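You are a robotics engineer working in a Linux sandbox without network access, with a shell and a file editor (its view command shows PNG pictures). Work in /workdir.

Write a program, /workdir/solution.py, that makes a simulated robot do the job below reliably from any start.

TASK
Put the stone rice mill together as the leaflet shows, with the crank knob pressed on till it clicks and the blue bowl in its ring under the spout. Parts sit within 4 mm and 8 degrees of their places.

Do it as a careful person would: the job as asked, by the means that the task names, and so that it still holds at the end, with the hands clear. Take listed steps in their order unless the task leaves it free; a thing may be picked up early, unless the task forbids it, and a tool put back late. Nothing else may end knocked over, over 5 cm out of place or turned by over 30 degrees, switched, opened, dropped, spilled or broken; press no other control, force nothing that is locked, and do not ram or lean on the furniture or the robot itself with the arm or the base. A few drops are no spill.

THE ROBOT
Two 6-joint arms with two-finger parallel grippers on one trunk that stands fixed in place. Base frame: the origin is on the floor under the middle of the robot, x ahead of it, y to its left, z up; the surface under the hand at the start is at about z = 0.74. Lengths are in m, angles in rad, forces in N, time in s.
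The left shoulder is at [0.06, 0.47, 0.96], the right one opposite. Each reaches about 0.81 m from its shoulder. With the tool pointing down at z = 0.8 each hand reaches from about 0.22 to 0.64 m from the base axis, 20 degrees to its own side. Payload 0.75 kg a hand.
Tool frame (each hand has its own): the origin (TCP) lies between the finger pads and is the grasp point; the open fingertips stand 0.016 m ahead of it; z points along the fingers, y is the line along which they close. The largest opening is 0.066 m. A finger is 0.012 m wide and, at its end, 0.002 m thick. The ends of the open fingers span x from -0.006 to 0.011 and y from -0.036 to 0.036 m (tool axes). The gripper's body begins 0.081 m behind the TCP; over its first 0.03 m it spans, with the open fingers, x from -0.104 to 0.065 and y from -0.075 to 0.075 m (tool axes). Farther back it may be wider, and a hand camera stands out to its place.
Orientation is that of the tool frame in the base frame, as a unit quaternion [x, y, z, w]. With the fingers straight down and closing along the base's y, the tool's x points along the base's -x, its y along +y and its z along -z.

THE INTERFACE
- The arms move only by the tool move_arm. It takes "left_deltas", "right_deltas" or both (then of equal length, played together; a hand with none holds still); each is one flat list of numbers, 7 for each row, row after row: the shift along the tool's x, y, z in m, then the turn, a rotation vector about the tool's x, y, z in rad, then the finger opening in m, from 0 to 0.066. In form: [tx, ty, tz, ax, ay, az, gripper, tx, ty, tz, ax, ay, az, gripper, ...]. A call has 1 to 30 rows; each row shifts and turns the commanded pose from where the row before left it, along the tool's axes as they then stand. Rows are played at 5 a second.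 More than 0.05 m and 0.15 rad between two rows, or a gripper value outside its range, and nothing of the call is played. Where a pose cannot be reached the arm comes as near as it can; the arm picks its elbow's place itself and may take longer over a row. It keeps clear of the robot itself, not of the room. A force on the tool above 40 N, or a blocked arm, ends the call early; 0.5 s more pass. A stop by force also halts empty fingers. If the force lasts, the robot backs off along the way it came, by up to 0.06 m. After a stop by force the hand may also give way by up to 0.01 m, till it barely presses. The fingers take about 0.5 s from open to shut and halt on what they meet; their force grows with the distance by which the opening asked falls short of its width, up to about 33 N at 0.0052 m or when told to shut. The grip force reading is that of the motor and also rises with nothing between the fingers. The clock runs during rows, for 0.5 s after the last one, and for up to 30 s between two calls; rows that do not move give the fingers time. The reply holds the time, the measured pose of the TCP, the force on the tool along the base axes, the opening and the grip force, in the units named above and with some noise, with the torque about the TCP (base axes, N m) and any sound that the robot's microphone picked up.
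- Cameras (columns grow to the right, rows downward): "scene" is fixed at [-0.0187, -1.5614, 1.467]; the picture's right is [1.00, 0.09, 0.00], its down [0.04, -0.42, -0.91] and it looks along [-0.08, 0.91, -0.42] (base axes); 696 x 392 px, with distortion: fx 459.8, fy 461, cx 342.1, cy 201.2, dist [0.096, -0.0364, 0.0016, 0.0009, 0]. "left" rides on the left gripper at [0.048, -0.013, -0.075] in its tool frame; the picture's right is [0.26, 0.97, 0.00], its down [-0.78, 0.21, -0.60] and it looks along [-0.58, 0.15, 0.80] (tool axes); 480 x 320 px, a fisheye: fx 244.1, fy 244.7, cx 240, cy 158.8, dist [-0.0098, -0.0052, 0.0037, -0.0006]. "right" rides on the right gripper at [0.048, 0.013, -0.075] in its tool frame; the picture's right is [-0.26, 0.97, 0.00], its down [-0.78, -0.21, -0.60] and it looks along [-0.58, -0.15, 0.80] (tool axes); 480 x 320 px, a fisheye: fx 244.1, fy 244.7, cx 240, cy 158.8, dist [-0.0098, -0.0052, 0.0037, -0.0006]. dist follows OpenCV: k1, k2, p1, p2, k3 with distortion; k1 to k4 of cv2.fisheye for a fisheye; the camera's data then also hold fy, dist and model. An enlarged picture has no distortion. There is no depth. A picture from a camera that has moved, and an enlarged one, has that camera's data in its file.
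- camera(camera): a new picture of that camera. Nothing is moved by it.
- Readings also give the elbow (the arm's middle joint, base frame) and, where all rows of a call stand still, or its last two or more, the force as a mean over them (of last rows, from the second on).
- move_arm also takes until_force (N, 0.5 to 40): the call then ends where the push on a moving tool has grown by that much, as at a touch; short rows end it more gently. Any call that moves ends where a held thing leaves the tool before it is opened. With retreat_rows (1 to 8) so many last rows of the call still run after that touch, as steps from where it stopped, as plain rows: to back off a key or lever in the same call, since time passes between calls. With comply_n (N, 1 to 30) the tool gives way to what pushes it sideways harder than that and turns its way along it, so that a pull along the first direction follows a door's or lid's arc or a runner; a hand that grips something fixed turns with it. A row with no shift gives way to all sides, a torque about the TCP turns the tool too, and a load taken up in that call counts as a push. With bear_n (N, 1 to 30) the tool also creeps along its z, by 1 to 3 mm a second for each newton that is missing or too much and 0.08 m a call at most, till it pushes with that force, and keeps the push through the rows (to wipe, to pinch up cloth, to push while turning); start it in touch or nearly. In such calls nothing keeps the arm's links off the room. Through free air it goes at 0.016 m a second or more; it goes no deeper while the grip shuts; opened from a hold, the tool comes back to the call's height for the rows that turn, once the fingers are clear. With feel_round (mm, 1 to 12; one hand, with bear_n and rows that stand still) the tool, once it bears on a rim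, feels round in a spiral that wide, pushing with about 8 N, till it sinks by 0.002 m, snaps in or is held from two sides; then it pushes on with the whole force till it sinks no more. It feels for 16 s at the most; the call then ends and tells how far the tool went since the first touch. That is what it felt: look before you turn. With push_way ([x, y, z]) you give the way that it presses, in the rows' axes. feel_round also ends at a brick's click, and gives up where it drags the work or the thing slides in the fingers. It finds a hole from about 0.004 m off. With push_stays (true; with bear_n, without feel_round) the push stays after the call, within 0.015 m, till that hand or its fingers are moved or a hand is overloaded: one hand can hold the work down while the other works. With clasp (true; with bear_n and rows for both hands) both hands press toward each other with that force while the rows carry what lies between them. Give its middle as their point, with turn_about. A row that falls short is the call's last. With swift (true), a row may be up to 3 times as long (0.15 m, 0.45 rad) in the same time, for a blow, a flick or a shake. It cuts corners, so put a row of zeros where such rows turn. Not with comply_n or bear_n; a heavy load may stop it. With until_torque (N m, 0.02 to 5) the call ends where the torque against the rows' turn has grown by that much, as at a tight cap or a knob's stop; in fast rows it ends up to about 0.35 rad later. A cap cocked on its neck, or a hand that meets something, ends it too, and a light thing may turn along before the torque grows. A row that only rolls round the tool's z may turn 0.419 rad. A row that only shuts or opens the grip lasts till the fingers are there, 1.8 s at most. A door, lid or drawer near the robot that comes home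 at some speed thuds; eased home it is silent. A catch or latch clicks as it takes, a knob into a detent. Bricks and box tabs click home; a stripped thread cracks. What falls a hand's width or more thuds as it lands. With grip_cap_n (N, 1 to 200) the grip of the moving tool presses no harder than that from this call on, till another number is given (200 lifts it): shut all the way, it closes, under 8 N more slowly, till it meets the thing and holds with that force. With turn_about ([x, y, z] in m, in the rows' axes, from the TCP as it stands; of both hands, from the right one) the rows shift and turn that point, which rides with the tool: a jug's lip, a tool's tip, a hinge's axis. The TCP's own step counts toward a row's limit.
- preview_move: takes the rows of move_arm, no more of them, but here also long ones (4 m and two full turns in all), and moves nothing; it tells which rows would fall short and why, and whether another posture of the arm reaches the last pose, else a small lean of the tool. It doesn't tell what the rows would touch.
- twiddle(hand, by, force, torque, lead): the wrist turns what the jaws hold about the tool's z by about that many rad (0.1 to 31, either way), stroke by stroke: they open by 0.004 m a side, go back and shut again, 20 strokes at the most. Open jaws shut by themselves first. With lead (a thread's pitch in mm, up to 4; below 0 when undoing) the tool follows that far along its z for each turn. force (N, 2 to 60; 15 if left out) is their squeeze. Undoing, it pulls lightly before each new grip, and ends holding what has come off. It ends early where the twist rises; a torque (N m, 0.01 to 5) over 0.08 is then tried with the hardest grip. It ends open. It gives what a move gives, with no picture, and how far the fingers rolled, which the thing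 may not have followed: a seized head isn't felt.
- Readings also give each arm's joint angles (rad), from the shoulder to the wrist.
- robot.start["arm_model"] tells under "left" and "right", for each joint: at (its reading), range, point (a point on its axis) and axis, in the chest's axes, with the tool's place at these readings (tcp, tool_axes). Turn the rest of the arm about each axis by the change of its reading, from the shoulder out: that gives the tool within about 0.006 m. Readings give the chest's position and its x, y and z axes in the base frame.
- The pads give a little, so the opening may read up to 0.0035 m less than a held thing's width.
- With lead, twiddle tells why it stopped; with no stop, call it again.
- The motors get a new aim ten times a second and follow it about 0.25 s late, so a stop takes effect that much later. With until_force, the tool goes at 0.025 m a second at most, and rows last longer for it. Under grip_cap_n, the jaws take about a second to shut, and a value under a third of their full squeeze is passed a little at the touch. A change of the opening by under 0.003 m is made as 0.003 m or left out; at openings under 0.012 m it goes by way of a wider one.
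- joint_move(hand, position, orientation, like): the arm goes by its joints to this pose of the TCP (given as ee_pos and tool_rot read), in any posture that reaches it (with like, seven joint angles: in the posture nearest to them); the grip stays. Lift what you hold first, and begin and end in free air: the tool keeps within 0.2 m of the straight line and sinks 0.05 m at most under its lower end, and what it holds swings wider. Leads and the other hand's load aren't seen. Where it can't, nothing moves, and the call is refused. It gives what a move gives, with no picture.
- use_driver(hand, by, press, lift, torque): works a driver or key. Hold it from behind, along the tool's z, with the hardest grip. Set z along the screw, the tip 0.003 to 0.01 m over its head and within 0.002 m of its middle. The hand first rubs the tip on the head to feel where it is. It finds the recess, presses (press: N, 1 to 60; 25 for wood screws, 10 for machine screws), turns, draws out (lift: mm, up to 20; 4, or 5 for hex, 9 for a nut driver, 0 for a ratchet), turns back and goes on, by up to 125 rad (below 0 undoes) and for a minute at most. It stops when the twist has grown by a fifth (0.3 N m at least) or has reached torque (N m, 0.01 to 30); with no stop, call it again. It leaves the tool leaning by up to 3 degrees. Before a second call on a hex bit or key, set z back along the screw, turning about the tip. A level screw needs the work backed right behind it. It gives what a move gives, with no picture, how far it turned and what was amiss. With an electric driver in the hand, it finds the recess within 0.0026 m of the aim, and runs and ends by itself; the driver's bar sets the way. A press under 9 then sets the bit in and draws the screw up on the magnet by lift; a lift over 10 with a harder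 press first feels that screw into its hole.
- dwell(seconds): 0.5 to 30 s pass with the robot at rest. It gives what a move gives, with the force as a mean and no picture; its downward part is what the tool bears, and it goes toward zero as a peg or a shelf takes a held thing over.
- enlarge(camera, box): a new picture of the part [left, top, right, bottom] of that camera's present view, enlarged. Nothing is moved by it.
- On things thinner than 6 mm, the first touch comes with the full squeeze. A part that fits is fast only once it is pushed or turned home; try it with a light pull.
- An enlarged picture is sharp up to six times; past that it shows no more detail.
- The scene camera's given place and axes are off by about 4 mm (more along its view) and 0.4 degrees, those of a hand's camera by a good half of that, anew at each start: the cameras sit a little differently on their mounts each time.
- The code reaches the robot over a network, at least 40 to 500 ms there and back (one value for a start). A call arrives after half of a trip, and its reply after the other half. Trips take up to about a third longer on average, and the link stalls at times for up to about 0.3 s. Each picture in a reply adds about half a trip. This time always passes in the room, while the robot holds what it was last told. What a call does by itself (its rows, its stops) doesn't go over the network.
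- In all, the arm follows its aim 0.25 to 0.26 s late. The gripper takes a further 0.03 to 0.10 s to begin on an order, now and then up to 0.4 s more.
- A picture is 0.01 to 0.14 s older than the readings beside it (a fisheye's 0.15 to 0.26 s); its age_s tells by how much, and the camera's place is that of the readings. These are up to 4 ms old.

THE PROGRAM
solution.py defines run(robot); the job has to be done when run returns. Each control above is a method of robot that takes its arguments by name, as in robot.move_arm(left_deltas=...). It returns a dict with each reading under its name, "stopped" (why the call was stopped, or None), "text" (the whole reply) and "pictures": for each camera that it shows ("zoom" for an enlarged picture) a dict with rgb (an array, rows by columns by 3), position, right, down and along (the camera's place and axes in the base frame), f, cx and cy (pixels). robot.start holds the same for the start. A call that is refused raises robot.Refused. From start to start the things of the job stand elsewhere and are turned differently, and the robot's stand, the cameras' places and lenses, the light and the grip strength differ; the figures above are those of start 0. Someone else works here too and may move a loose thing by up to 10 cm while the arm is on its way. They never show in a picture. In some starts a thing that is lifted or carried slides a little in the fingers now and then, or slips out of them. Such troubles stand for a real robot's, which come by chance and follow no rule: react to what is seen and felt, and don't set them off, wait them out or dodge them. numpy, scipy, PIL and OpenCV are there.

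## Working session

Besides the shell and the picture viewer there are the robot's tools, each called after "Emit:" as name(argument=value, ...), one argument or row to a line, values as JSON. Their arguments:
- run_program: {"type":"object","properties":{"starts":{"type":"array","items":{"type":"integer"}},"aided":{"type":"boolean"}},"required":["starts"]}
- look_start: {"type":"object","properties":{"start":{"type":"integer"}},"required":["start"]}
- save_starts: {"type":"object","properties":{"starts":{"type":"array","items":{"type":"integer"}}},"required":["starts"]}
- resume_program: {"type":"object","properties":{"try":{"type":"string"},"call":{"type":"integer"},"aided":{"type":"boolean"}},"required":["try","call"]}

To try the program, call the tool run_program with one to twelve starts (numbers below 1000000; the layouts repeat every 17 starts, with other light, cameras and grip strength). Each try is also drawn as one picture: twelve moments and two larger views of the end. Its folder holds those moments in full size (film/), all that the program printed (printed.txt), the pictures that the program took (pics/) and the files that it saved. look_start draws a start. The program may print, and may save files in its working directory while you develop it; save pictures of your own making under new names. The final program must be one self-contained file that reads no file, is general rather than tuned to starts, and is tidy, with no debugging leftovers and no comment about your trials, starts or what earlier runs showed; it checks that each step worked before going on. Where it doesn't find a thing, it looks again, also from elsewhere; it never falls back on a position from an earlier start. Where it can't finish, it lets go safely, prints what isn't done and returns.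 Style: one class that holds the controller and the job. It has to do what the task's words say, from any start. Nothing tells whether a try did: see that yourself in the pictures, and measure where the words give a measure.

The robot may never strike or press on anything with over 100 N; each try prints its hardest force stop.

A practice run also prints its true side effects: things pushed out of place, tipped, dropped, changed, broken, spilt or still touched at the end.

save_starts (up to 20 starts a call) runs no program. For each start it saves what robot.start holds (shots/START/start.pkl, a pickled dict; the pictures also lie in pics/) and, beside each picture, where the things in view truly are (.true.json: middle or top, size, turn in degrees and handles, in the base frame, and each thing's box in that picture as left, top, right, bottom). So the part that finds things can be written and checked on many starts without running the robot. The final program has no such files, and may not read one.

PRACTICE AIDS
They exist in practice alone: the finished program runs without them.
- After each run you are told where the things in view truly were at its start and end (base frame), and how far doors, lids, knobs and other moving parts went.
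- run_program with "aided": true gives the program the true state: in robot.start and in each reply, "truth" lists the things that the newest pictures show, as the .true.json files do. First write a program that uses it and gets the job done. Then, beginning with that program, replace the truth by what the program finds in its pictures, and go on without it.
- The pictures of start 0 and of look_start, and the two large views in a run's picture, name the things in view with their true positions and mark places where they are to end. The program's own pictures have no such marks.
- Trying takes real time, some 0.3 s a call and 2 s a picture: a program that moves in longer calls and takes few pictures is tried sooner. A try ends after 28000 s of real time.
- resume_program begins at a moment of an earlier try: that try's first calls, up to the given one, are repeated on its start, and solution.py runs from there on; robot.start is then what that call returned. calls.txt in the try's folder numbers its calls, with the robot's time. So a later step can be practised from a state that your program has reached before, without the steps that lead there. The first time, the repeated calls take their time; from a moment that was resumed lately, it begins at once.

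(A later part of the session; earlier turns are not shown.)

Emit:
run_program(
  starts=[110,111,115,120,123,124,126,127,129,130,133,134],
)

```text
start 110: the program ran to its end; ended at 1207 s after 906 calls; force stops 0; side effects: none; picture: runs/038_start110/film.png
truly, at the start (base frame, m): mill base middle [0.541, -0.149, 0.808], turned -90.0 degrees; pivot peg middle [0.544, -0.527, 0.775], turned -76.0 degrees; bronze bush middle [0.511, -0.342, 0.761], turned 60.0 degrees; top stone middle [0.503, 0.164, 0.782], turned 101.0 degrees; crank pin middle [0.331, -0.367, 0.797], turned 113.0 degrees; crank grip middle [0.354, -0.029, 0.779], turned -155.0 degrees; rice hopper middle [0.645, -0.484, 0.785], turned 20.0 degrees; small blue bowl middle [0.326, -0.27, 0.773], turned 89.0 degrees; crank knob middle [0.35, 0.22, 0.762], turned -59.0 degrees; mill board middle [0.501, -0.122, 0.753], turned -90.0 degrees
truly, at the end (base frame, m): mill base middle [0.542, -0.149, 0.808], turned -90.0 degrees; bronze bush middle [0.543, -0.091, 0.873], turned 20.0 degrees; top stone middle [0.544, -0.073, 0.894], turned 89.0 degrees; crank pin middle [0.545, -0.007, 0.949], turned -139.0 degrees; crank grip middle [0.545, -0.007, 0.956], turned -132.0 degrees; rice hopper middle [0.506, -0.09, 0.921], turned 65.0 degrees; small blue bowl middle [0.543, -0.262, 0.785], turned 106.0 degrees; crank knob middle [0.545, -0.007, 0.996], turned 180.0 degrees

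start 111: the program ran to its end; ended at 1127 s after 810 calls; force stops 4, the hardest at 40 N; side effects: mill bowl is still touched; picture: runs/038_start111/film.png
truly, at the start (base frame, m): mill base middle [0.559, 0.139, 0.808], turned -3.0 degrees; pivot peg middle [0.39, -0.274, 0.748], turned -1.0 degrees; bronze bush middle [0.399, -0.123, 0.761], turned 27.0 degrees; top stone middle [0.543, 0.427, 0.782], turned 165.0 degrees; crank pin middle [0.586, -0.233, 0.797], turned -7.0 degrees; crank grip middle [0.398, 0.361, 0.779], turned 179.0 degrees; rice hopper middle [0.633, -0.141, 0.785], turned -35.0 degrees; small blue bowl middle [0.315, -0.118, 0.773], turned 2.0 degrees; crank knob middle [0.316, 0.256, 0.762], turned -169.0 degrees; mill board middle [0.484, 0.181, 0.753], turned -89.0 degrees
truly, at the end (base frame, m): mill base middle [0.559, 0.139, 0.808], turned -3.0 degrees; pivot peg middle [0.503, 0.141, 0.863], turned -36.0 degrees; bronze bush middle [0.503, 0.141, 0.873], turned 146.0 degrees; top stone middle [0.486, 0.141, 0.894], turned 178.0 degrees; crank grip middle [0.421, 0.144, 0.956], turned 146.0 degrees; rice hopper middle [0.503, 0.102, 0.921], turned -23.0 degrees; small blue bowl middle [0.671, 0.146, 0.814], turned 43.0 degrees; crank knob middle [0.421, 0.144, 0.996], turned 165.0 degrees; mill board middle [0.484, 0.181, 0.753], turned -89.0 degrees; mill leaflet middle [0.87, 0.412, 0.873], turned -89.0 degrees; purple puto pack middle [0.496, -0.535, 0.762], turned 3.0 degrees; steamer board middle [0.846, 0.2, 0.416], turned -90.0 degrees

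start 115: the program ran to its end; ended at 885 s after 784 calls; force stops 0; side effects: none; picture: runs/038_start115/film.png
truly, at the start (base frame, m): mill base middle [0.541, 0.001, 0.808], turned -90.0 degrees; pivot peg middle [0.377, -0.421, 0.748], turned -175.0 degrees; bronze bush middle [0.46, -0.361, 0.761], turned 29.0 degrees; top stone middle [0.507, 0.321, 0.782], turned -76.0 degrees; crank pin middle [0.469, -0.293, 0.797], turned 65.0 degrees; crank grip middle [0.406, 0.192, 0.779], turned -109.0 degrees; rice hopper middle [0.701, -0.304, 0.773], turned -114.0 degrees; small blue bowl middle [0.324, 0.05, 0.773], turned -146.0 degrees; crank knob middle [0.328, 0.38, 0.762], turned -33.0 degrees; mill board middle [0.501, 0.028, 0.753], turned -90.0 degrees
truly, at the end (base frame, m): mill base middle [0.541, 0.001, 0.808], turned -90.0 degrees; pivot peg middle [0.542, 0.059, 0.863], turned -79.0 degrees; bronze bush middle [0.542, 0.059, 0.873], turned -84.0 degrees; top stone middle [0.541, 0.078, 0.894], turned 91.0 degrees; crank pin middle [0.54, 0.143, 0.949], turned 113.0 degrees; crank grip middle [0.541, 0.143, 0.956], turned -136.0 degrees; rice hopper middle [0.503, 0.06, 0.921], turned -95.0 degrees; small blue bowl middle [0.54, -0.111, 0.785], turned -178.0 degrees; crank knob middle [0.54, 0.143, 0.996], turned 73.0 degrees

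start 120: the program ran to its end; ended at 1017 s after 651 calls; force stops 0; side effects: none; picture: runs/038_start120/film.png
truly, at the start (base frame, m): mill base middle [0.487, -0.098, 0.808], turned -91.0 degrees; pivot peg middle [0.289, -0.532, 0.748], turned -174.0 degrees; bronze bush middle [0.455, -0.376, 0.761], turned -82.0 degrees; top stone middle [0.498, 0.247, 0.782], turned 74.0 degrees; crank pin middle [0.268, -0.451, 0.797], turned 9.0 degrees; crank grip middle [0.38, 0.11, 0.779], turned 147.0 degrees; rice hopper middle [0.605, -0.324, 0.785], turned 81.0 degrees; small blue bowl middle [0.309, -0.052, 0.773], turned -179.0 degrees; crank knob middle [0.358, 0.279, 0.762], turned -154.0 degrees; mill board middle [0.448, -0.07, 0.753], turned -91.0 degrees
truly, at the end (base frame, m): mill base middle [0.488, -0.098, 0.808], turned -91.0 degrees; bronze bush middle [0.49, -0.041, 0.873], turned -85.0 degrees; top stone middle [0.492, -0.024, 0.894], turned 88.0 degrees; crank grip middle [0.494, 0.041, 0.956], turned -108.0 degrees; rice hopper middle [0.453, -0.039, 0.921], turned 109.0 degrees; small blue bowl middle [0.485, -0.21, 0.785], turned 180.0 degrees; crank knob middle [0.493, 0.042, 0.996], turned 71.0 degrees

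start 123: the program ran to its end; ended at 1030 s after 806 calls; force stops 0; side effects: none; picture: runs/038_start123/film.png
truly, at the start (base frame, m): mill base middle [0.492, 0.074, 0.808], turned -91.0 degrees; pivot peg middle [0.366, -0.223, 0.775], turned 30.0 degrees; bronze bush middle [0.299, -0.254, 0.761], turned 115.0 degrees; top stone middle [0.546, 0.342, 0.782], turned -83.0 degrees; crank pin middle [0.376, -0.279, 0.797], turned 21.0 degrees; crank grip middle [0.322, 0.176, 0.779], turned 125.0 degrees; rice hopper middle [0.659, -0.24, 0.761], turned 86.0 degrees; small blue bowl middle [0.323, -0.001, 0.773], turned 96.0 degrees; crank knob middle [0.303, 0.113, 0.762], turned -76.0 degrees; mill board middle [0.452, 0.103, 0.753], turned -91.0 degrees
truly, at the end (base frame, m): mill base middle [0.492, 0.074, 0.808], turned -91.0 degrees; pivot peg middle [0.493, 0.132, 0.863], turned 56.0 degrees; bronze bush middle [0.494, 0.131, 0.873], turned 160.0 degrees; top stone middle [0.495, 0.149, 0.894], turned 90.0 degrees; crank pin middle [0.495, 0.215, 0.949], turned 81.0 degrees; crank grip middle [0.496, 0.215, 0.956], turned 140.0 degrees; rice hopper middle [0.456, 0.132, 0.921], turned 157.0 degrees; small blue bowl middle [0.491, -0.038, 0.785], turned 90.0 degrees; crank knob middle [0.495, 0.215, 0.996], turned -47.0 degrees; purple puto pack middle [0.446, -0.585, 0.762], turned 3.0 degrees

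start 124: the program ran to its end; ended at 967 s after 791 calls; force stops 0; side effects: none; picture: runs/038_start124/film.png
truly, at the start (base frame, m): mill base middle [0.54, -0.031, 0.808], turned -89.0 degrees; pivot peg middle [0.374, -0.383, 0.775], turned 169.0 degrees; bronze bush middle [0.445, -0.448, 0.753], turned 0.0 degrees; top stone middle [0.587, 0.281, 0.782], turned -32.0 degrees; crank pin middle [0.429, -0.24, 0.797], turned 19.0 degrees; crank grip middle [0.354, 0.256, 0.779], turned 15.0 degrees; rice hopper middle [0.56, -0.368, 0.785], turned 117.0 degrees; small blue bowl middle [0.339, -0.065, 0.773], turned 115.0 degrees; crank knob middle [0.327, 0.128, 0.762], turned -54.0 degrees; mill board middle [0.5, -0.004, 0.753], turned -89.0 degrees
truly, at the end (base frame, m): mill base middle [0.541, -0.031, 0.808], turned -89.0 degrees; pivot peg middle [0.54, 0.027, 0.863], turned -55.0 degrees; bronze bush middle [0.541, 0.026, 0.873], turned -126.0 degrees; top stone middle [0.541, 0.043, 0.894], turned 90.0 degrees; crank pin middle [0.541, 0.109, 0.949], turned 59.0 degrees; crank grip middle [0.541, 0.108, 0.956], turned 119.0 degrees; rice hopper middle [0.502, 0.026, 0.921], turned -108.0 degrees; small blue bowl middle [0.542, -0.143, 0.785], turned 100.0 degrees; crank knob middle [0.541, 0.109, 0.996], turned 77.0 degrees

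start 126: the program ran to its end; ended at 1106 s after 849 calls; force stops 0; side effects: none; picture: runs/038_start126/film.png
truly, at the start (base frame, m): mill base middle [0.586, 0.006, 0.808], turned -93.0 degrees; pivot peg middle [0.389, -0.24, 0.775], turned -138.0 degrees; bronze bush middle [0.588, -0.386, 0.761], turned -54.0 degrees; top stone middle [0.638, 0.265, 0.782], turned 167.0 degrees; crank pin middle [0.422, -0.387, 0.785], turned 12.0 degrees; crank grip middle [0.46, 0.185, 0.779], turned 20.0 degrees; rice hopper middle [0.663, -0.26, 0.785], turned -167.0 degrees; small blue bowl middle [0.393, -0.101, 0.773], turned 146.0 degrees; crank knob middle [0.472, 0.358, 0.762], turned -93.0 degrees; mill board middle [0.548, 0.036, 0.753], turned -93.0 degrees
truly, at the end (base frame, m): mill base middle [0.587, 0.006, 0.808], turned -93.0 degrees; pivot peg middle [0.59, 0.063, 0.863], turned -116.0 degrees; top stone middle [0.592, 0.08, 0.894], turned 87.0 degrees; crank pin middle [0.596, 0.145, 0.949], turned 118.0 degrees; crank grip middle [0.597, 0.144, 0.956], turned 114.0 degrees; rice hopper middle [0.553, 0.065, 0.921], turned -123.0 degrees; small blue bowl middle [0.581, -0.107, 0.785], turned 100.0 degrees; crank knob middle [0.596, 0.145, 0.996], turned 8.0 degrees

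start 127: the program ran to its end; ended at 1013 s after 671 calls; force stops 0; side effects: mill grip is still touched; picture: runs/038_start127/film.png
truly, at the start (base frame, m): mill base middle [0.541, -0.149, 0.808], turned -90.0 degrees; pivot peg middle [0.544, -0.527, 0.775], turned -76.0 degrees; bronze bush middle [0.511, -0.342, 0.761], turned 60.0 degrees; top stone middle [0.503, 0.164, 0.782], turned 101.0 degrees; crank pin middle [0.331, -0.367, 0.797], turned 113.0 degrees; crank grip middle [0.354, -0.029, 0.779], turned -155.0 degrees; rice hopper middle [0.645, -0.484, 0.785], turned 20.0 degrees; small blue bowl middle [0.326, -0.27, 0.773], turned 89.0 degrees; crank knob middle [0.35, 0.22, 0.762], turned -59.0 degrees; mill board middle [0.501, -0.122, 0.753], turned -90.0 degrees
truly, at the end (base frame, m): mill base middle [0.542, -0.149, 0.808], turned -90.0 degrees; top stone middle [0.543, -0.072, 0.894], turned 90.0 degrees; crank pin middle [0.545, -0.006, 0.95], turned -123.0 degrees; crank grip middle [0.541, -0.007, 1.022], turned -143.0 degrees; rice hopper middle [0.645, -0.484, 0.785], turned 20.0 degrees; small blue bowl middle [0.326, -0.27, 0.773], turned 89.0 degrees; crank knob middle [0.35, 0.22, 0.762], turned -59.0 degrees; mill board middle [0.501, -0.122, 0.753], turned -90.0 degrees; mill leaflet middle [0.883, 0.071, 0.873], turned -104.0 degrees

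start 129: the program ran to its end; ended at 825 s after 715 calls; force stops 0; side effects: none; picture: runs/038_start129/film.png
truly, at the start (base frame, m): mill base middle [0.491, -0.099, 0.808], turned -90.0 degrees; pivot peg middle [0.492, -0.459, 0.775], turned -36.0 degrees; bronze bush middle [0.402, -0.388, 0.761], turned 126.0 degrees; top stone middle [0.497, 0.211, 0.782], turned 45.0 degrees; crank pin middle [0.453, -0.391, 0.797], turned -86.0 degrees; crank grip middle [0.295, 0.057, 0.779], turned 0.0 degrees; rice hopper middle [0.663, -0.427, 0.761], turned -92.0 degrees; small blue bowl middle [0.309, -0.217, 0.773], turned -177.0 degrees; crank knob middle [0.284, 0.227, 0.762], turned -82.0 degrees; mill board middle [0.451, -0.072, 0.753], turned -90.0 degrees
truly, at the end (base frame, m): mill base middle [0.491, -0.099, 0.808], turned -90.0 degrees; bronze bush middle [0.492, -0.043, 0.873], turned -169.0 degrees; top stone middle [0.492, -0.026, 0.894], turned 90.0 degrees; crank pin middle [0.492, 0.039, 0.949], turned -174.0 degrees; crank grip middle [0.492, 0.039, 0.956], turned -106.0 degrees; rice hopper middle [0.452, -0.043, 0.921], turned -52.0 degrees; small blue bowl middle [0.491, -0.212, 0.785], turned -179.0 degrees; crank knob middle [0.492, 0.039, 0.996], turned 38.0 degrees

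start 130: the program ran to its end; ended at 1126 s after 839 calls; force stops 0; side effects: none; picture: runs/038_start130/film.png
truly, at the start (base frame, m): mill base middle [0.492, -0.187, 0.808], turned -88.0 degrees; pivot peg middle [0.244, -0.352, 0.748], turned -76.0 degrees; bronze bush middle [0.493, -0.471, 0.761], turned 15.0 degrees; top stone middle [0.483, 0.109, 0.782], turned -70.0 degrees; crank pin middle [0.395, -0.49, 0.797], turned -46.0 degrees; crank grip middle [0.318, 0.107, 0.779], turned 85.0 degrees; rice hopper middle [0.658, -0.275, 0.773], turned -97.0 degrees; small blue bowl middle [0.475, -0.569, 0.773], turned -4.0 degrees; crank knob middle [0.286, 0.24, 0.762], turned 22.0 degrees; mill board middle [0.452, -0.16, 0.753], turned -88.0 degrees
truly, at the end (base frame, m): mill base middle [0.493, -0.186, 0.808], turned -88.0 degrees; pivot peg middle [0.491, -0.129, 0.863], turned 134.0 degrees; bronze bush middle [0.491, -0.129, 0.873], turned 40.0 degrees; top stone middle [0.49, -0.11, 0.894], turned 92.0 degrees; crank pin middle [0.488, -0.045, 0.949], turned 61.0 degrees; crank grip middle [0.489, -0.045, 0.956], turned 71.0 degrees; rice hopper middle [0.453, -0.129, 0.921], turned -67.0 degrees; small blue bowl middle [0.494, -0.298, 0.785], turned 47.0 degrees; crank knob middle [0.488, -0.045, 0.996], turned 115.0 degrees; mill board middle [0.452, -0.16, 0.753], turned -88.0 degrees

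start 133: the program ran to its end; ended at 1080 s after 787 calls; force stops 0; side effects: none; picture: runs/038_start133/film.png
truly, at the start (base frame, m): mill base middle [0.591, 0.001, 0.808], turned -90.0 degrees; pivot peg middle [0.395, -0.364, 0.775], turned -23.0 degrees; bronze bush middle [0.391, -0.126, 0.761], turned 107.0 degrees; top stone middle [0.612, 0.316, 0.782], turned -75.0 degrees; crank pin middle [0.568, -0.23, 0.797], turned 180.0 degrees; crank grip middle [0.488, 0.213, 0.779], turned 42.0 degrees; rice hopper middle [0.729, -0.29, 0.785], turned -84.0 degrees; small blue bowl middle [0.393, -0.022, 0.773], turned 131.0 degrees; crank knob middle [0.46, 0.341, 0.762], turned 100.0 degrees; mill board middle [0.551, 0.028, 0.753], turned -90.0 degrees
truly, at the end (base frame, m): mill base middle [0.592, 0.0, 0.808], turned -90.0 degrees; pivot peg middle [0.592, 0.057, 0.864], turned 56.0 degrees; bronze bush middle [0.593, 0.057, 0.873], turned 101.0 degrees; top stone middle [0.594, 0.074, 0.894], turned 90.0 degrees; crank grip middle [0.593, 0.139, 0.956], turned 132.0 degrees; rice hopper middle [0.555, 0.057, 0.921], turned -87.0 degrees; small blue bowl middle [0.591, -0.112, 0.785], turned 90.0 degrees; crank knob middle [0.594, 0.139, 0.996], turned -34.0 degrees

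start 134: the program ran to its end; ended at 1072 s after 832 calls; force stops 1, the hardest at 40 N; side effects: none; picture: runs/038_start134/film.png
truly, at the start (base frame, m): mill base middle [0.496, 0.222, 0.808], turned -89.0 degrees; pivot peg middle [0.294, -0.199, 0.748], turned -179.0 degrees; bronze bush middle [0.353, -0.058, 0.761], turned 178.0 degrees; top stone middle [0.538, 0.52, 0.782], turned -128.0 degrees; crank pin middle [0.295, 0.072, 0.797], turned 132.0 degrees; crank grip middle [0.391, 0.505, 0.779], turned 57.0 degrees; rice hopper middle [0.578, 0.005, 0.785], turned 31.0 degrees; small blue bowl middle [0.325, 0.195, 0.773], turned 67.0 degrees; crank knob middle [0.236, 0.298, 0.75], turned -32.0 degrees; mill board middle [0.456, 0.248, 0.753], turned -89.0 degrees
truly, at the end (base frame, m): mill base middle [0.497, 0.222, 0.808], turned -89.0 degrees; pivot peg middle [0.494, 0.279, 0.864], turned 12.0 degrees; bronze bush middle [0.494, 0.279, 0.873], turned -100.0 degrees; top stone middle [0.492, 0.296, 0.894], turned 93.0 degrees; crank pin middle [0.489, 0.361, 0.949], turned -175.0 degrees; crank grip middle [0.49, 0.361, 0.956], turned 56.0 degrees; rice hopper middle [0.454, 0.276, 0.921], turned 48.0 degrees; small blue bowl middle [0.501, 0.108, 0.785], turned 77.0 degrees; crank knob middle [0.489, 0.361, 0.996], turned -67.0 degrees; purple puto pack middle [0.446, -0.485, 0.762], turned 3.0 degrees; mill board middle [0.456, 0.248, 0.753], turned -89.0 degrees
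```

```bash
cd /workdir; cat > sq.sh <<'E'
#!/bin/sh
# only the noteworthy lines
for d in runs/$1_start*; do echo "== ${d#*start}: legs $(grep -c PLAN $d/log.txt) wiggles $(grep -c wiggle $d/log.txt) pushes $(grep -c push_bar $d/log.txt) knob $(grep '  bear' $d/log.txt | tail -1 | awk '{print $3,$NF}') pokes $(sed -n '/PLAN knob/,$p' $d/log.txt | grep -c poke) bowl $(grep 'confirm.*bowl' $d/log.txt | tail -1 | sed 's/.*\[/[/')"; grep -E 'PRINT|SEEK|TEXT|Error|STOP' $d/log.txt | grep -v -E 'heard: snap|is put together' | sed -E 's/\(the readings.*//; s/; the commanded.*//' | cut -c1-150 | head -14; done
E
chmod +x sq.sh; ./sq.sh 038
```

```text
== 110: legs 10 wiggles 23 pushes 2 knob -11 True pokes 0 bowl [ 1.2 -0.4 -0.1] True
PRINT Trying again: the grip did not go in.
PRINT Trying again: the grip did not go in.
PRINT Trying again: the grip did not go in.
PRINT Trying again: the right arm has no clear way.
PRINT Trouble: the grip could not be brought to its place.
PRINT Trying again: the grip did not go in.
== 111: legs 14 wiggles 5 pushes 0 knob -11 True pokes 1 bowl [8.3 8.8 3.9] False
  SEEK peg [ 0.39 -0.27  0.75]
  STOP stopped in row 8 (left hand): the force on the tool passed its limit at 40 N 
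PRINT Trying again: the left arm was stopped: stopped in row 8 (left hand): the force on the tool passed its limit at 40 N 
PRINT Trying again: the left arm has no clear way.
  STOP stopped in row 6 (left hand): the force on the tool passed its limit at 40 N 
PRINT Trying again: the left arm was stopped: stopped in row 6 (left hand): the force on the tool passed its limit at 40 N 
  STOP stopped in row 4 (left hand): the force on the tool passed its limit at 40 N 
PRINT Trying again: the left arm was stopped: stopped in row 4 (left hand): the force on the tool passed its limit at 40 N 
PRINT Trouble: there is no free spot for the bowl.
  SEEK bowl [0.67 0.15 0.82]
PRINT Trying again: the left arm has no clear way.
  STOP stopped in row 2 (left hand): the force on the tool passed its limit at 40 N 
PRINT Trying again: the left arm was stopped: stopped in row 2 (left hand): the force on the tool passed its limit at 40 N 
== 115: legs 10 wiggles 12 pushes 3 knob -8 True pokes 0 bowl [-1.3  1.1 -0.2] True
  SEEK peg [ 0.39 -0.42  0.75]
== 120: legs 9 wiggles 9 pushes 1 knob -10 True pokes 0 bowl [ 0.2  0.8 -0.1] True
  SEEK bush [ 0.46 -0.38  0.76]
== 123: legs 13 wiggles 4 pushes 0 knob -10 True pokes 0 bowl [-0.3  0.1 -0.2] True
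== 124: legs 10 wiggles 7 pushes 2 knob -13 True pokes 0 bowl [ 0.6 -0.3 -0.5] True
== 126: legs 12 wiggles 12 pushes 1 knob -9 True pokes 1 bowl [ 0.5 -0.3 -0.3] True
  SEEK bush [ 0.61 -0.4   0.75]
== 127: legs 7 wiggles 22 pushes 2 knob  pokes 0 bowl 
PRINT Trying again: the grip did not go in.
PRINT Trying again: the grip did not go in.
PRINT Trying again: the grip did not go in.
PRINT Trying again: the grip did not go in.
PRINT Trouble: the grip could not be brought to its place.
PRINT Trying again: the grip did not go in.
PRINT Trying again: the grip did not go in.
== 129: legs 9 wiggles 8 pushes 2 knob -8 True pokes 0 bowl [-0.1  0.2  0.1] True
== 130: legs 14 wiggles 8 pushes 0 knob -11 True pokes 0 bowl [-1.5  0.8  0.2] True
  SEEK peg [ 0.32 -0.35  0.76]
PRINT Trying again: the knob did not go in.
== 133: legs 11 wiggles 8 pushes 1 knob -10 True pokes 0 bowl [-1.   0.3 -0.1] True
== 134: legs 11 wiggles 5 pushes 1 knob -8 True pokes 1 bowl [ 0.4 -1.5  0.3] True
  STOP stopped in row 1 (left hand): the force on the tool passed its limit at 40 N 
PRINT While pressing: the left arm was stopped: stopped in row 1 (left hand): the force on the tool passed its limit at 40 N 
```

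```bash
cd /workdir; sed -n '/PLAN grip/,$p' runs/038_start127/log.txt | grep -v -E '^    (rev|rose)' | cut -c1-150 | head -90
```

```text
PLAN grip right cost 3.3 45 seat t=688 cpu 1.6
  refresh#66 grip 1.00 [353.2 -31.3 779.7] t0 y-15 cpu 0.2
    s456 err [  3.8   2.9 -36.2] [-0.2 -0.4  0. ] aim [9.  4.  9.1] F [-11.  -3.   3.]
    s457 err [  0.6   0.8 -28.5] [-0.3  0.2  0. ] aim [8.5 3.9 7.6] F [-11.  -3.   5.]
    s458 err [ -0.9   1.  -20.1] [ 0.1 -0.  -0.3] aim [7.4 4.8 7. ] F [-11.  -4.   3.]
    s459 err [ -0.3  -0.8 -12. ] [ 0.3  0.1 -0.3] aim [7.4 3.7 7.4] F [-12.  -3.   5.]
    s460 err [-0.8 -1.2 -8.6] [0.1 0.1 0. ] aim [6.7 2.8 7.3] F [-11.  -3.   5.]
    s461 err [-1.6 -1.4 -8.4] [ 0.1  0.3 -0. ] aim [5.4 1.7 5.7] F [-7. -2.  5.]
    s462 err [-0.9 -1.5 -5.8] [-0.   0.1 -0.1] aim [4.9 0.6 6.5] F [-12.  -3.   3.]
    s463 err [-1.3 -1.  -5. ] [-0.1  0.1  0. ] aim [3.9 0.1 5.8] F [-4. -1.  4.]
    s464 err [-1.9 -0.8 -4.5] [-0.2  0.4  0. ] aim [ 2.5 -0.4  4.8] F [1. 1. 4.]
    s465 err [-1.3 -0.1 -3. ] [-0.3  0.2  0.1] aim [ 1.8 -0.2  4.8] F [-4. -1.  3.]
    s466 err [ 0.   1.  -0.8] [ 0.1 -0.1  0.1] aim [2.2 0.8 5.5] F [-5. -2.  4.]
    s467 err [ 0.3  1.  -0.5] [ 0.1 -0.2  0.3] aim [2.5 1.6 4.3] F [-3. -1.  4.]
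  approached c467 [-0.7  0.8 -0.5]
  fingers 468 0.0 -> 25.5  32N
 insert 469 45 [ 0.75  0.64  1.11  0.02  0.6  -0.03]
  carried c470 [0.3 0.9 7.2] [ 0.75  0.65  0.77  0.02  0.95 -0.03]
  watch 2 0.24
  load#67 c474 grip 0.89 slid [ 0.1 -0.2  0.8] [-0.1 -0.3  0.1] tilt 1.2 | tgt 0.50/81 [-1.9 -0.   1.9] rel [ 1.4 -0.7 25.3] cpu 0.2
    s475 err [-1.4  2.9 -0.9] [ 0.1 -1.4  0.1] aim [-1.1  2.7 19.3] F [17.  0.  4.]
    s476 err [-0.6  0.7  5.5] [-0.2 -1.8 -0.2] aim [-1.5  2.6 24.3] F [23. -0.  5.]
  approached c476 [-0.9  0.1  5.5]
  load#68 c479 grip 0.90 slid [-0.1  0.2 -0.3] [-0.1  0.1  0.1] tilt 1.9 | tgt 0.55/97 [-2.2  0.2  2.7] rel [0.8 0.3 7.8] cpu 0.2
    s480 err [ 0.2  0.1 -1.6] [-0.2 -1.9 -0.2] aim [-1.4  2.4 29.4] F [27. -0.  4.]
    s481 err [-0.7  0.2  0.3] [-0.  -1.4 -0.2] aim [-2.   2.7 29.8] F [27. -0.  4.]
  approached c481 [-0.7 -0.3  0.3]
    press
    s482 err [ -1.5   0.2 -61.5] [ 0.1 -1.1 -0.2] aim [-2.4  2.6 27.5] F [27. -1.  4.]
    s483 err [ -1.4   0.3 -61.4] [ 0.1 -0.9 -0.2] aim [-2.   2.6 23.5] F [23. -0.  5.]
  pressed c483 to 61.4
  wiggle 2.0
    press
    s485 err [ -1.1  -1.2 -61.4] [ 0.  -0.4 -0.3] aim [-1.3  1.2 19.5] F [19. -0.  5.]
    s486 err [ -2.3  -0.8 -61.1] [ 0.   0.1 -0.2] aim [-2.   1.6 15.8] F [20.  0.  8.]
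  pressed c486 to 61.1
  wiggle 3.0
    press
    s488 err [ -0.6  -0.4 -61.9] [ 0.   0.1 -0.8] aim [-0.2  2.  11. ] F [6. 0. 5.]
  pressed c488 to 61.9
  wiggle 4.0
    press
    s490 err [ -2.4  -0.1 -60.7] [ 0.2  0.7 -0.8] aim [-1.6  2.2  8.2] F [18.  1. 10.]
  pressed c490 to 60.7
  load#69 c493 grip 0.90 slid [-0.9 -0.2  0.6] [ 0.3 -2.2 -0.3] tilt 3.0 | tgt 0.59/81 [-0.8  1.2  1.6] rel [ 1.   1.5 -2.1] cpu 0.3
  RAISE insert the grip did not go in
  load#70 c494 grip 0.89 slid [ 0.6 -0.4  0.2] [ 0.3  0.2 -0.3] tilt 2.9 cpu 0.1
PRINT Trying again: the grip did not go in.
 insert 495 45 [ 0.75  0.64  1.11  0.02  0.6  -0.03]
  carried c496 [-0.6  2.9  8.1] [ 0.75  0.69  0.69  0.02  1.04 -0.03]
  watch 2 0.24
  load#71 c500 grip 0.88 slid [-0.4  0.4  0.2] [-0.3 -0.3  0.3] tilt 1.1 | tgt 0.49/83 [-1.3  0.8  1.1] rel [ 1.3 -3.5 26.4] cpu 0.2
    s501 err [-0.   2.3 -7. ] [-0.2 -1.   0.1] aim [ 0.8  3.8 14.7] F [11. -1.  6.]
    s502 err [-1.   0.8 -6.9] [-0.2 -0.7 -0.2] aim [-0.1  4.1 13.2] F [9. 1. 5.]
    s503 err [-1.1 -0.5  5.2] [-0.1 -1.3 -0.4] aim [-1.4  3.3 23.8] F [22. -0.  6.]
  approached c503 [-0.5 -1.1  5.2]
  load#72 c506 grip 0.88 slid [-0.1  0.  -0.2] [ 0.  0. -0.] tilt 1.4 | tgt 0.54/100 [-2.2  0.2  2.7] rel [1.  2.  6.6] cpu 0.2
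    s507 err [-1.5 -0.5 -0.2] [-0.1 -1.8 -0.1] aim [-2.4  2.9 30.1] F [29.  1.  5.]
  approached c507 [-0.8 -1.3 -0.2]
    press
    s508 err [ -1.9  -0.2 -61.5] [ 0.  -1.7 -0.2] aim [-2.5  3.1 28.3] F [29. -0.  6.]
    s509 err [ -1.5  -0.2 -61.3] [-0.  -1.3 -0.1] aim [-1.8  3.  24.4] F [27.  1.  8.]
  pressed c509 to 61.3
  wiggle 2.0
    press
    s511 err [ -1.6  -2.4 -61.4] [-0.1 -0.7 -0.3] aim [-1.3  0.9 20.3] F [23. -1.  8.]
    s512 err [ -1.9  -2.1 -61.3] [-0.1 -0.3 -0.3] aim [-1.3  1.2 16.4] F [22.  0.  9.]
  pressed c512 to 61.3
  wiggle 3.0
    press
    s514 err [ -1.2  -1.  -61.3] [-0.  -0.2 -0.3] aim [-0.4  2.3 12.4] F [13.  0.  8.]
  pressed c514 to 61.3
  wiggle 4.0
    press
    s516 err [ -2.4  -0.3 -61. ] [-0.1  0.5 -0.2] aim [-1.1  3.1  8.6] F [19.  0. 10.]
  pressed c516 to 61.0
  load#73 c519 grip 0.90 slid [-0.3  0.   0. ] [ 0.1 -0.9 -0.1] tilt 1.4 | tgt 0.53/85 [-1.   0.4  2.1] rel [ 0.5  2.2 -2.4] cpu 0.2
  RAISE insert the grip did not go in
  load#74 c520 grip 0.88 slid [ 0.5 -0.5  0.2] [ 0.2 -0.  -0.2] tilt 1.4 cpu 0.1
PRINT Trying again: the grip did not go in.
 insert 521 45 [ 0.75  0.64  1.11  0.02  0.6  -0.03]
  carried c522 [-0.8  1.8  3.3] [ 0.75  0.73  0.6   0.03  1.1  -0.03]
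  watch 2 0.24
  load#75 c526 grip 0.88 slid [-0.3  0.3  0.2] [-0.2 -0.1  0.2] tilt 1.0 | tgt 0.50/76 [-1.8  0.2 -0.1] rel [ 2.3 -1.8 30.7] cpu 0.2
    s527 err [-1.1  3.8 -0.3] [-0.1 -1.9  0.2] aim [-1.4  4.8 20.1] F [19. -1.  5.]
  approached c527 [-3.4  2.  -0.3]
  load#76 c530 grip 0.89 slid [ 0.1  0.2 -0.1] [ 0.  0. -0.] tilt 2.1 | tgt 0.50/106 [-1.6  0.3  0.5] rel [ 2.5 -1.9  9.9] cpu 0.2
    s531 err [-0.6  1.  -0.8] [-0.  -2.4 -0.3] aim [-2.2  4.6 30.8] F [31.  1.  6.]
    s532 err [-0.5 -0.5 -0.1] [-0.2 -2.  -0.6] aim [-2.3  3.9 30. ] F [14.  1.  0.]
  approached c532 [-0.  -0.7 -0.1]
```

```bash
cd /workdir; ls; wc -l src/*; cat mk.sh sq.sh sm.sh; ls runs | tail -15
```

```text
base_ctl.py
boards.pkl
dev.py
e1.py
ed.py
exp1.py
exp10.py
exp11.py
exp12.py
exp13.py
exp2.py
exp3.py
exp4.py
exp5.py
exp6.py
exp7.py
exp8.py
exp9.py
fv.py
geo.py
hooks.py
kin0.py
labels.pkl
log.txt
mk.sh
mont.py
pics
runs
shapefit.py
shots
show_truth.py
sm.sh
solution.py
sq.sh
src
src_c3
src_c5a
src_c6a
src_c7a
src_c8a
st.py
start0
state_248.pkl
steps.py
t1.py
t10.py
t11.py
t12.py
t13.py
t14.py
t15.py
t16.py
t17.py
t18.py
t19.py
t2.py
t20.py
t21.py
t22.py
t23.py
t24.py
t25.py
t26.py
t27.py
t28.py
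t29.py
t3.py
t30.py
t31.py
t32.py
t33.py
t34.py
t35.py
t36.py
t37.py
t4.py
t40.py
t41.py
t42.py
t43.py
t44.py
t5.py
t6.py
t7.py
t8.py
t9.py
top.py
truth_dev.py
vis0.py
  166 src/a_geometry.py
  229 src/b_shapes.py
  142 src/c_vision.py
  187 src/d_finding.py
  279 src/e_planning.py
  846 src/f_job.py
 1849 total
#!/bin/sh
cd /workdir; cat src/*.py hooks.py ${1:-exp5}.py > solution.py; python3 -c "import ast;ast.parse(open('solution.py').read())"
#!/bin/sh
# only the noteworthy lines
for d in runs/$1_start*; do echo "== ${d#*start}: legs $(grep -c PLAN $d/log.txt) wiggles $(grep -c wiggle $d/log.txt) pushes $(grep -c push_bar $d/log.txt) knob $(grep '  bear' $d/log.txt | tail -1 | awk '{print $3,$NF}') pokes $(sed -n '/PLAN knob/,$p' $d/log.txt | grep -c poke) bowl $(grep 'confirm.*bowl' $d/log.txt | tail -1 | sed 's/.*\[/[/')"; grep -E 'PRINT|SEEK|TEXT|Error|STOP' $d/log.txt | grep -v -E 'heard: snap|is put together' | sed -E 's/\(the readings.*//; s/; the commanded.*//' | cut -c1-150 | head -14; done
#!/bin/sh
# short summary of logs: ./sm.sh 025 [starts...]
r=$1; shift; for d in runs/${r}_start${1:-*}; do echo "== $d"; grep -E 'PLAN|PRINT|SEEK|TEXT|Error|File|confirm|push_bar|wiggle' $d/log.txt | sed -E 's/ cpu.*//; s/PLAN /\n/; s/ cost / /; s/PRINT/\n  !/; s/ +wiggle.*/ w/; s/ +confirm#([0-9]+) [a-z]+/ ok#\1/; s/ +push_bar/ push/; s/ +TEXT/ /; s/\(the readings.*//; s/  +/ /g' | cut -c1-170 | tr -d '\r' | awk 'NF{ if ($0 ~ /^ [^!]/) printf "%s", $0; else printf "\n%s", $0} END{print ""}' | grep -v '^$'; done
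035_start118
036_start112
037_start112
038_start110
038_start111
038_start115
038_start120
038_start123
038_start124
038_start126
038_start127
038_start129
038_start130
038_start133
038_start134
```

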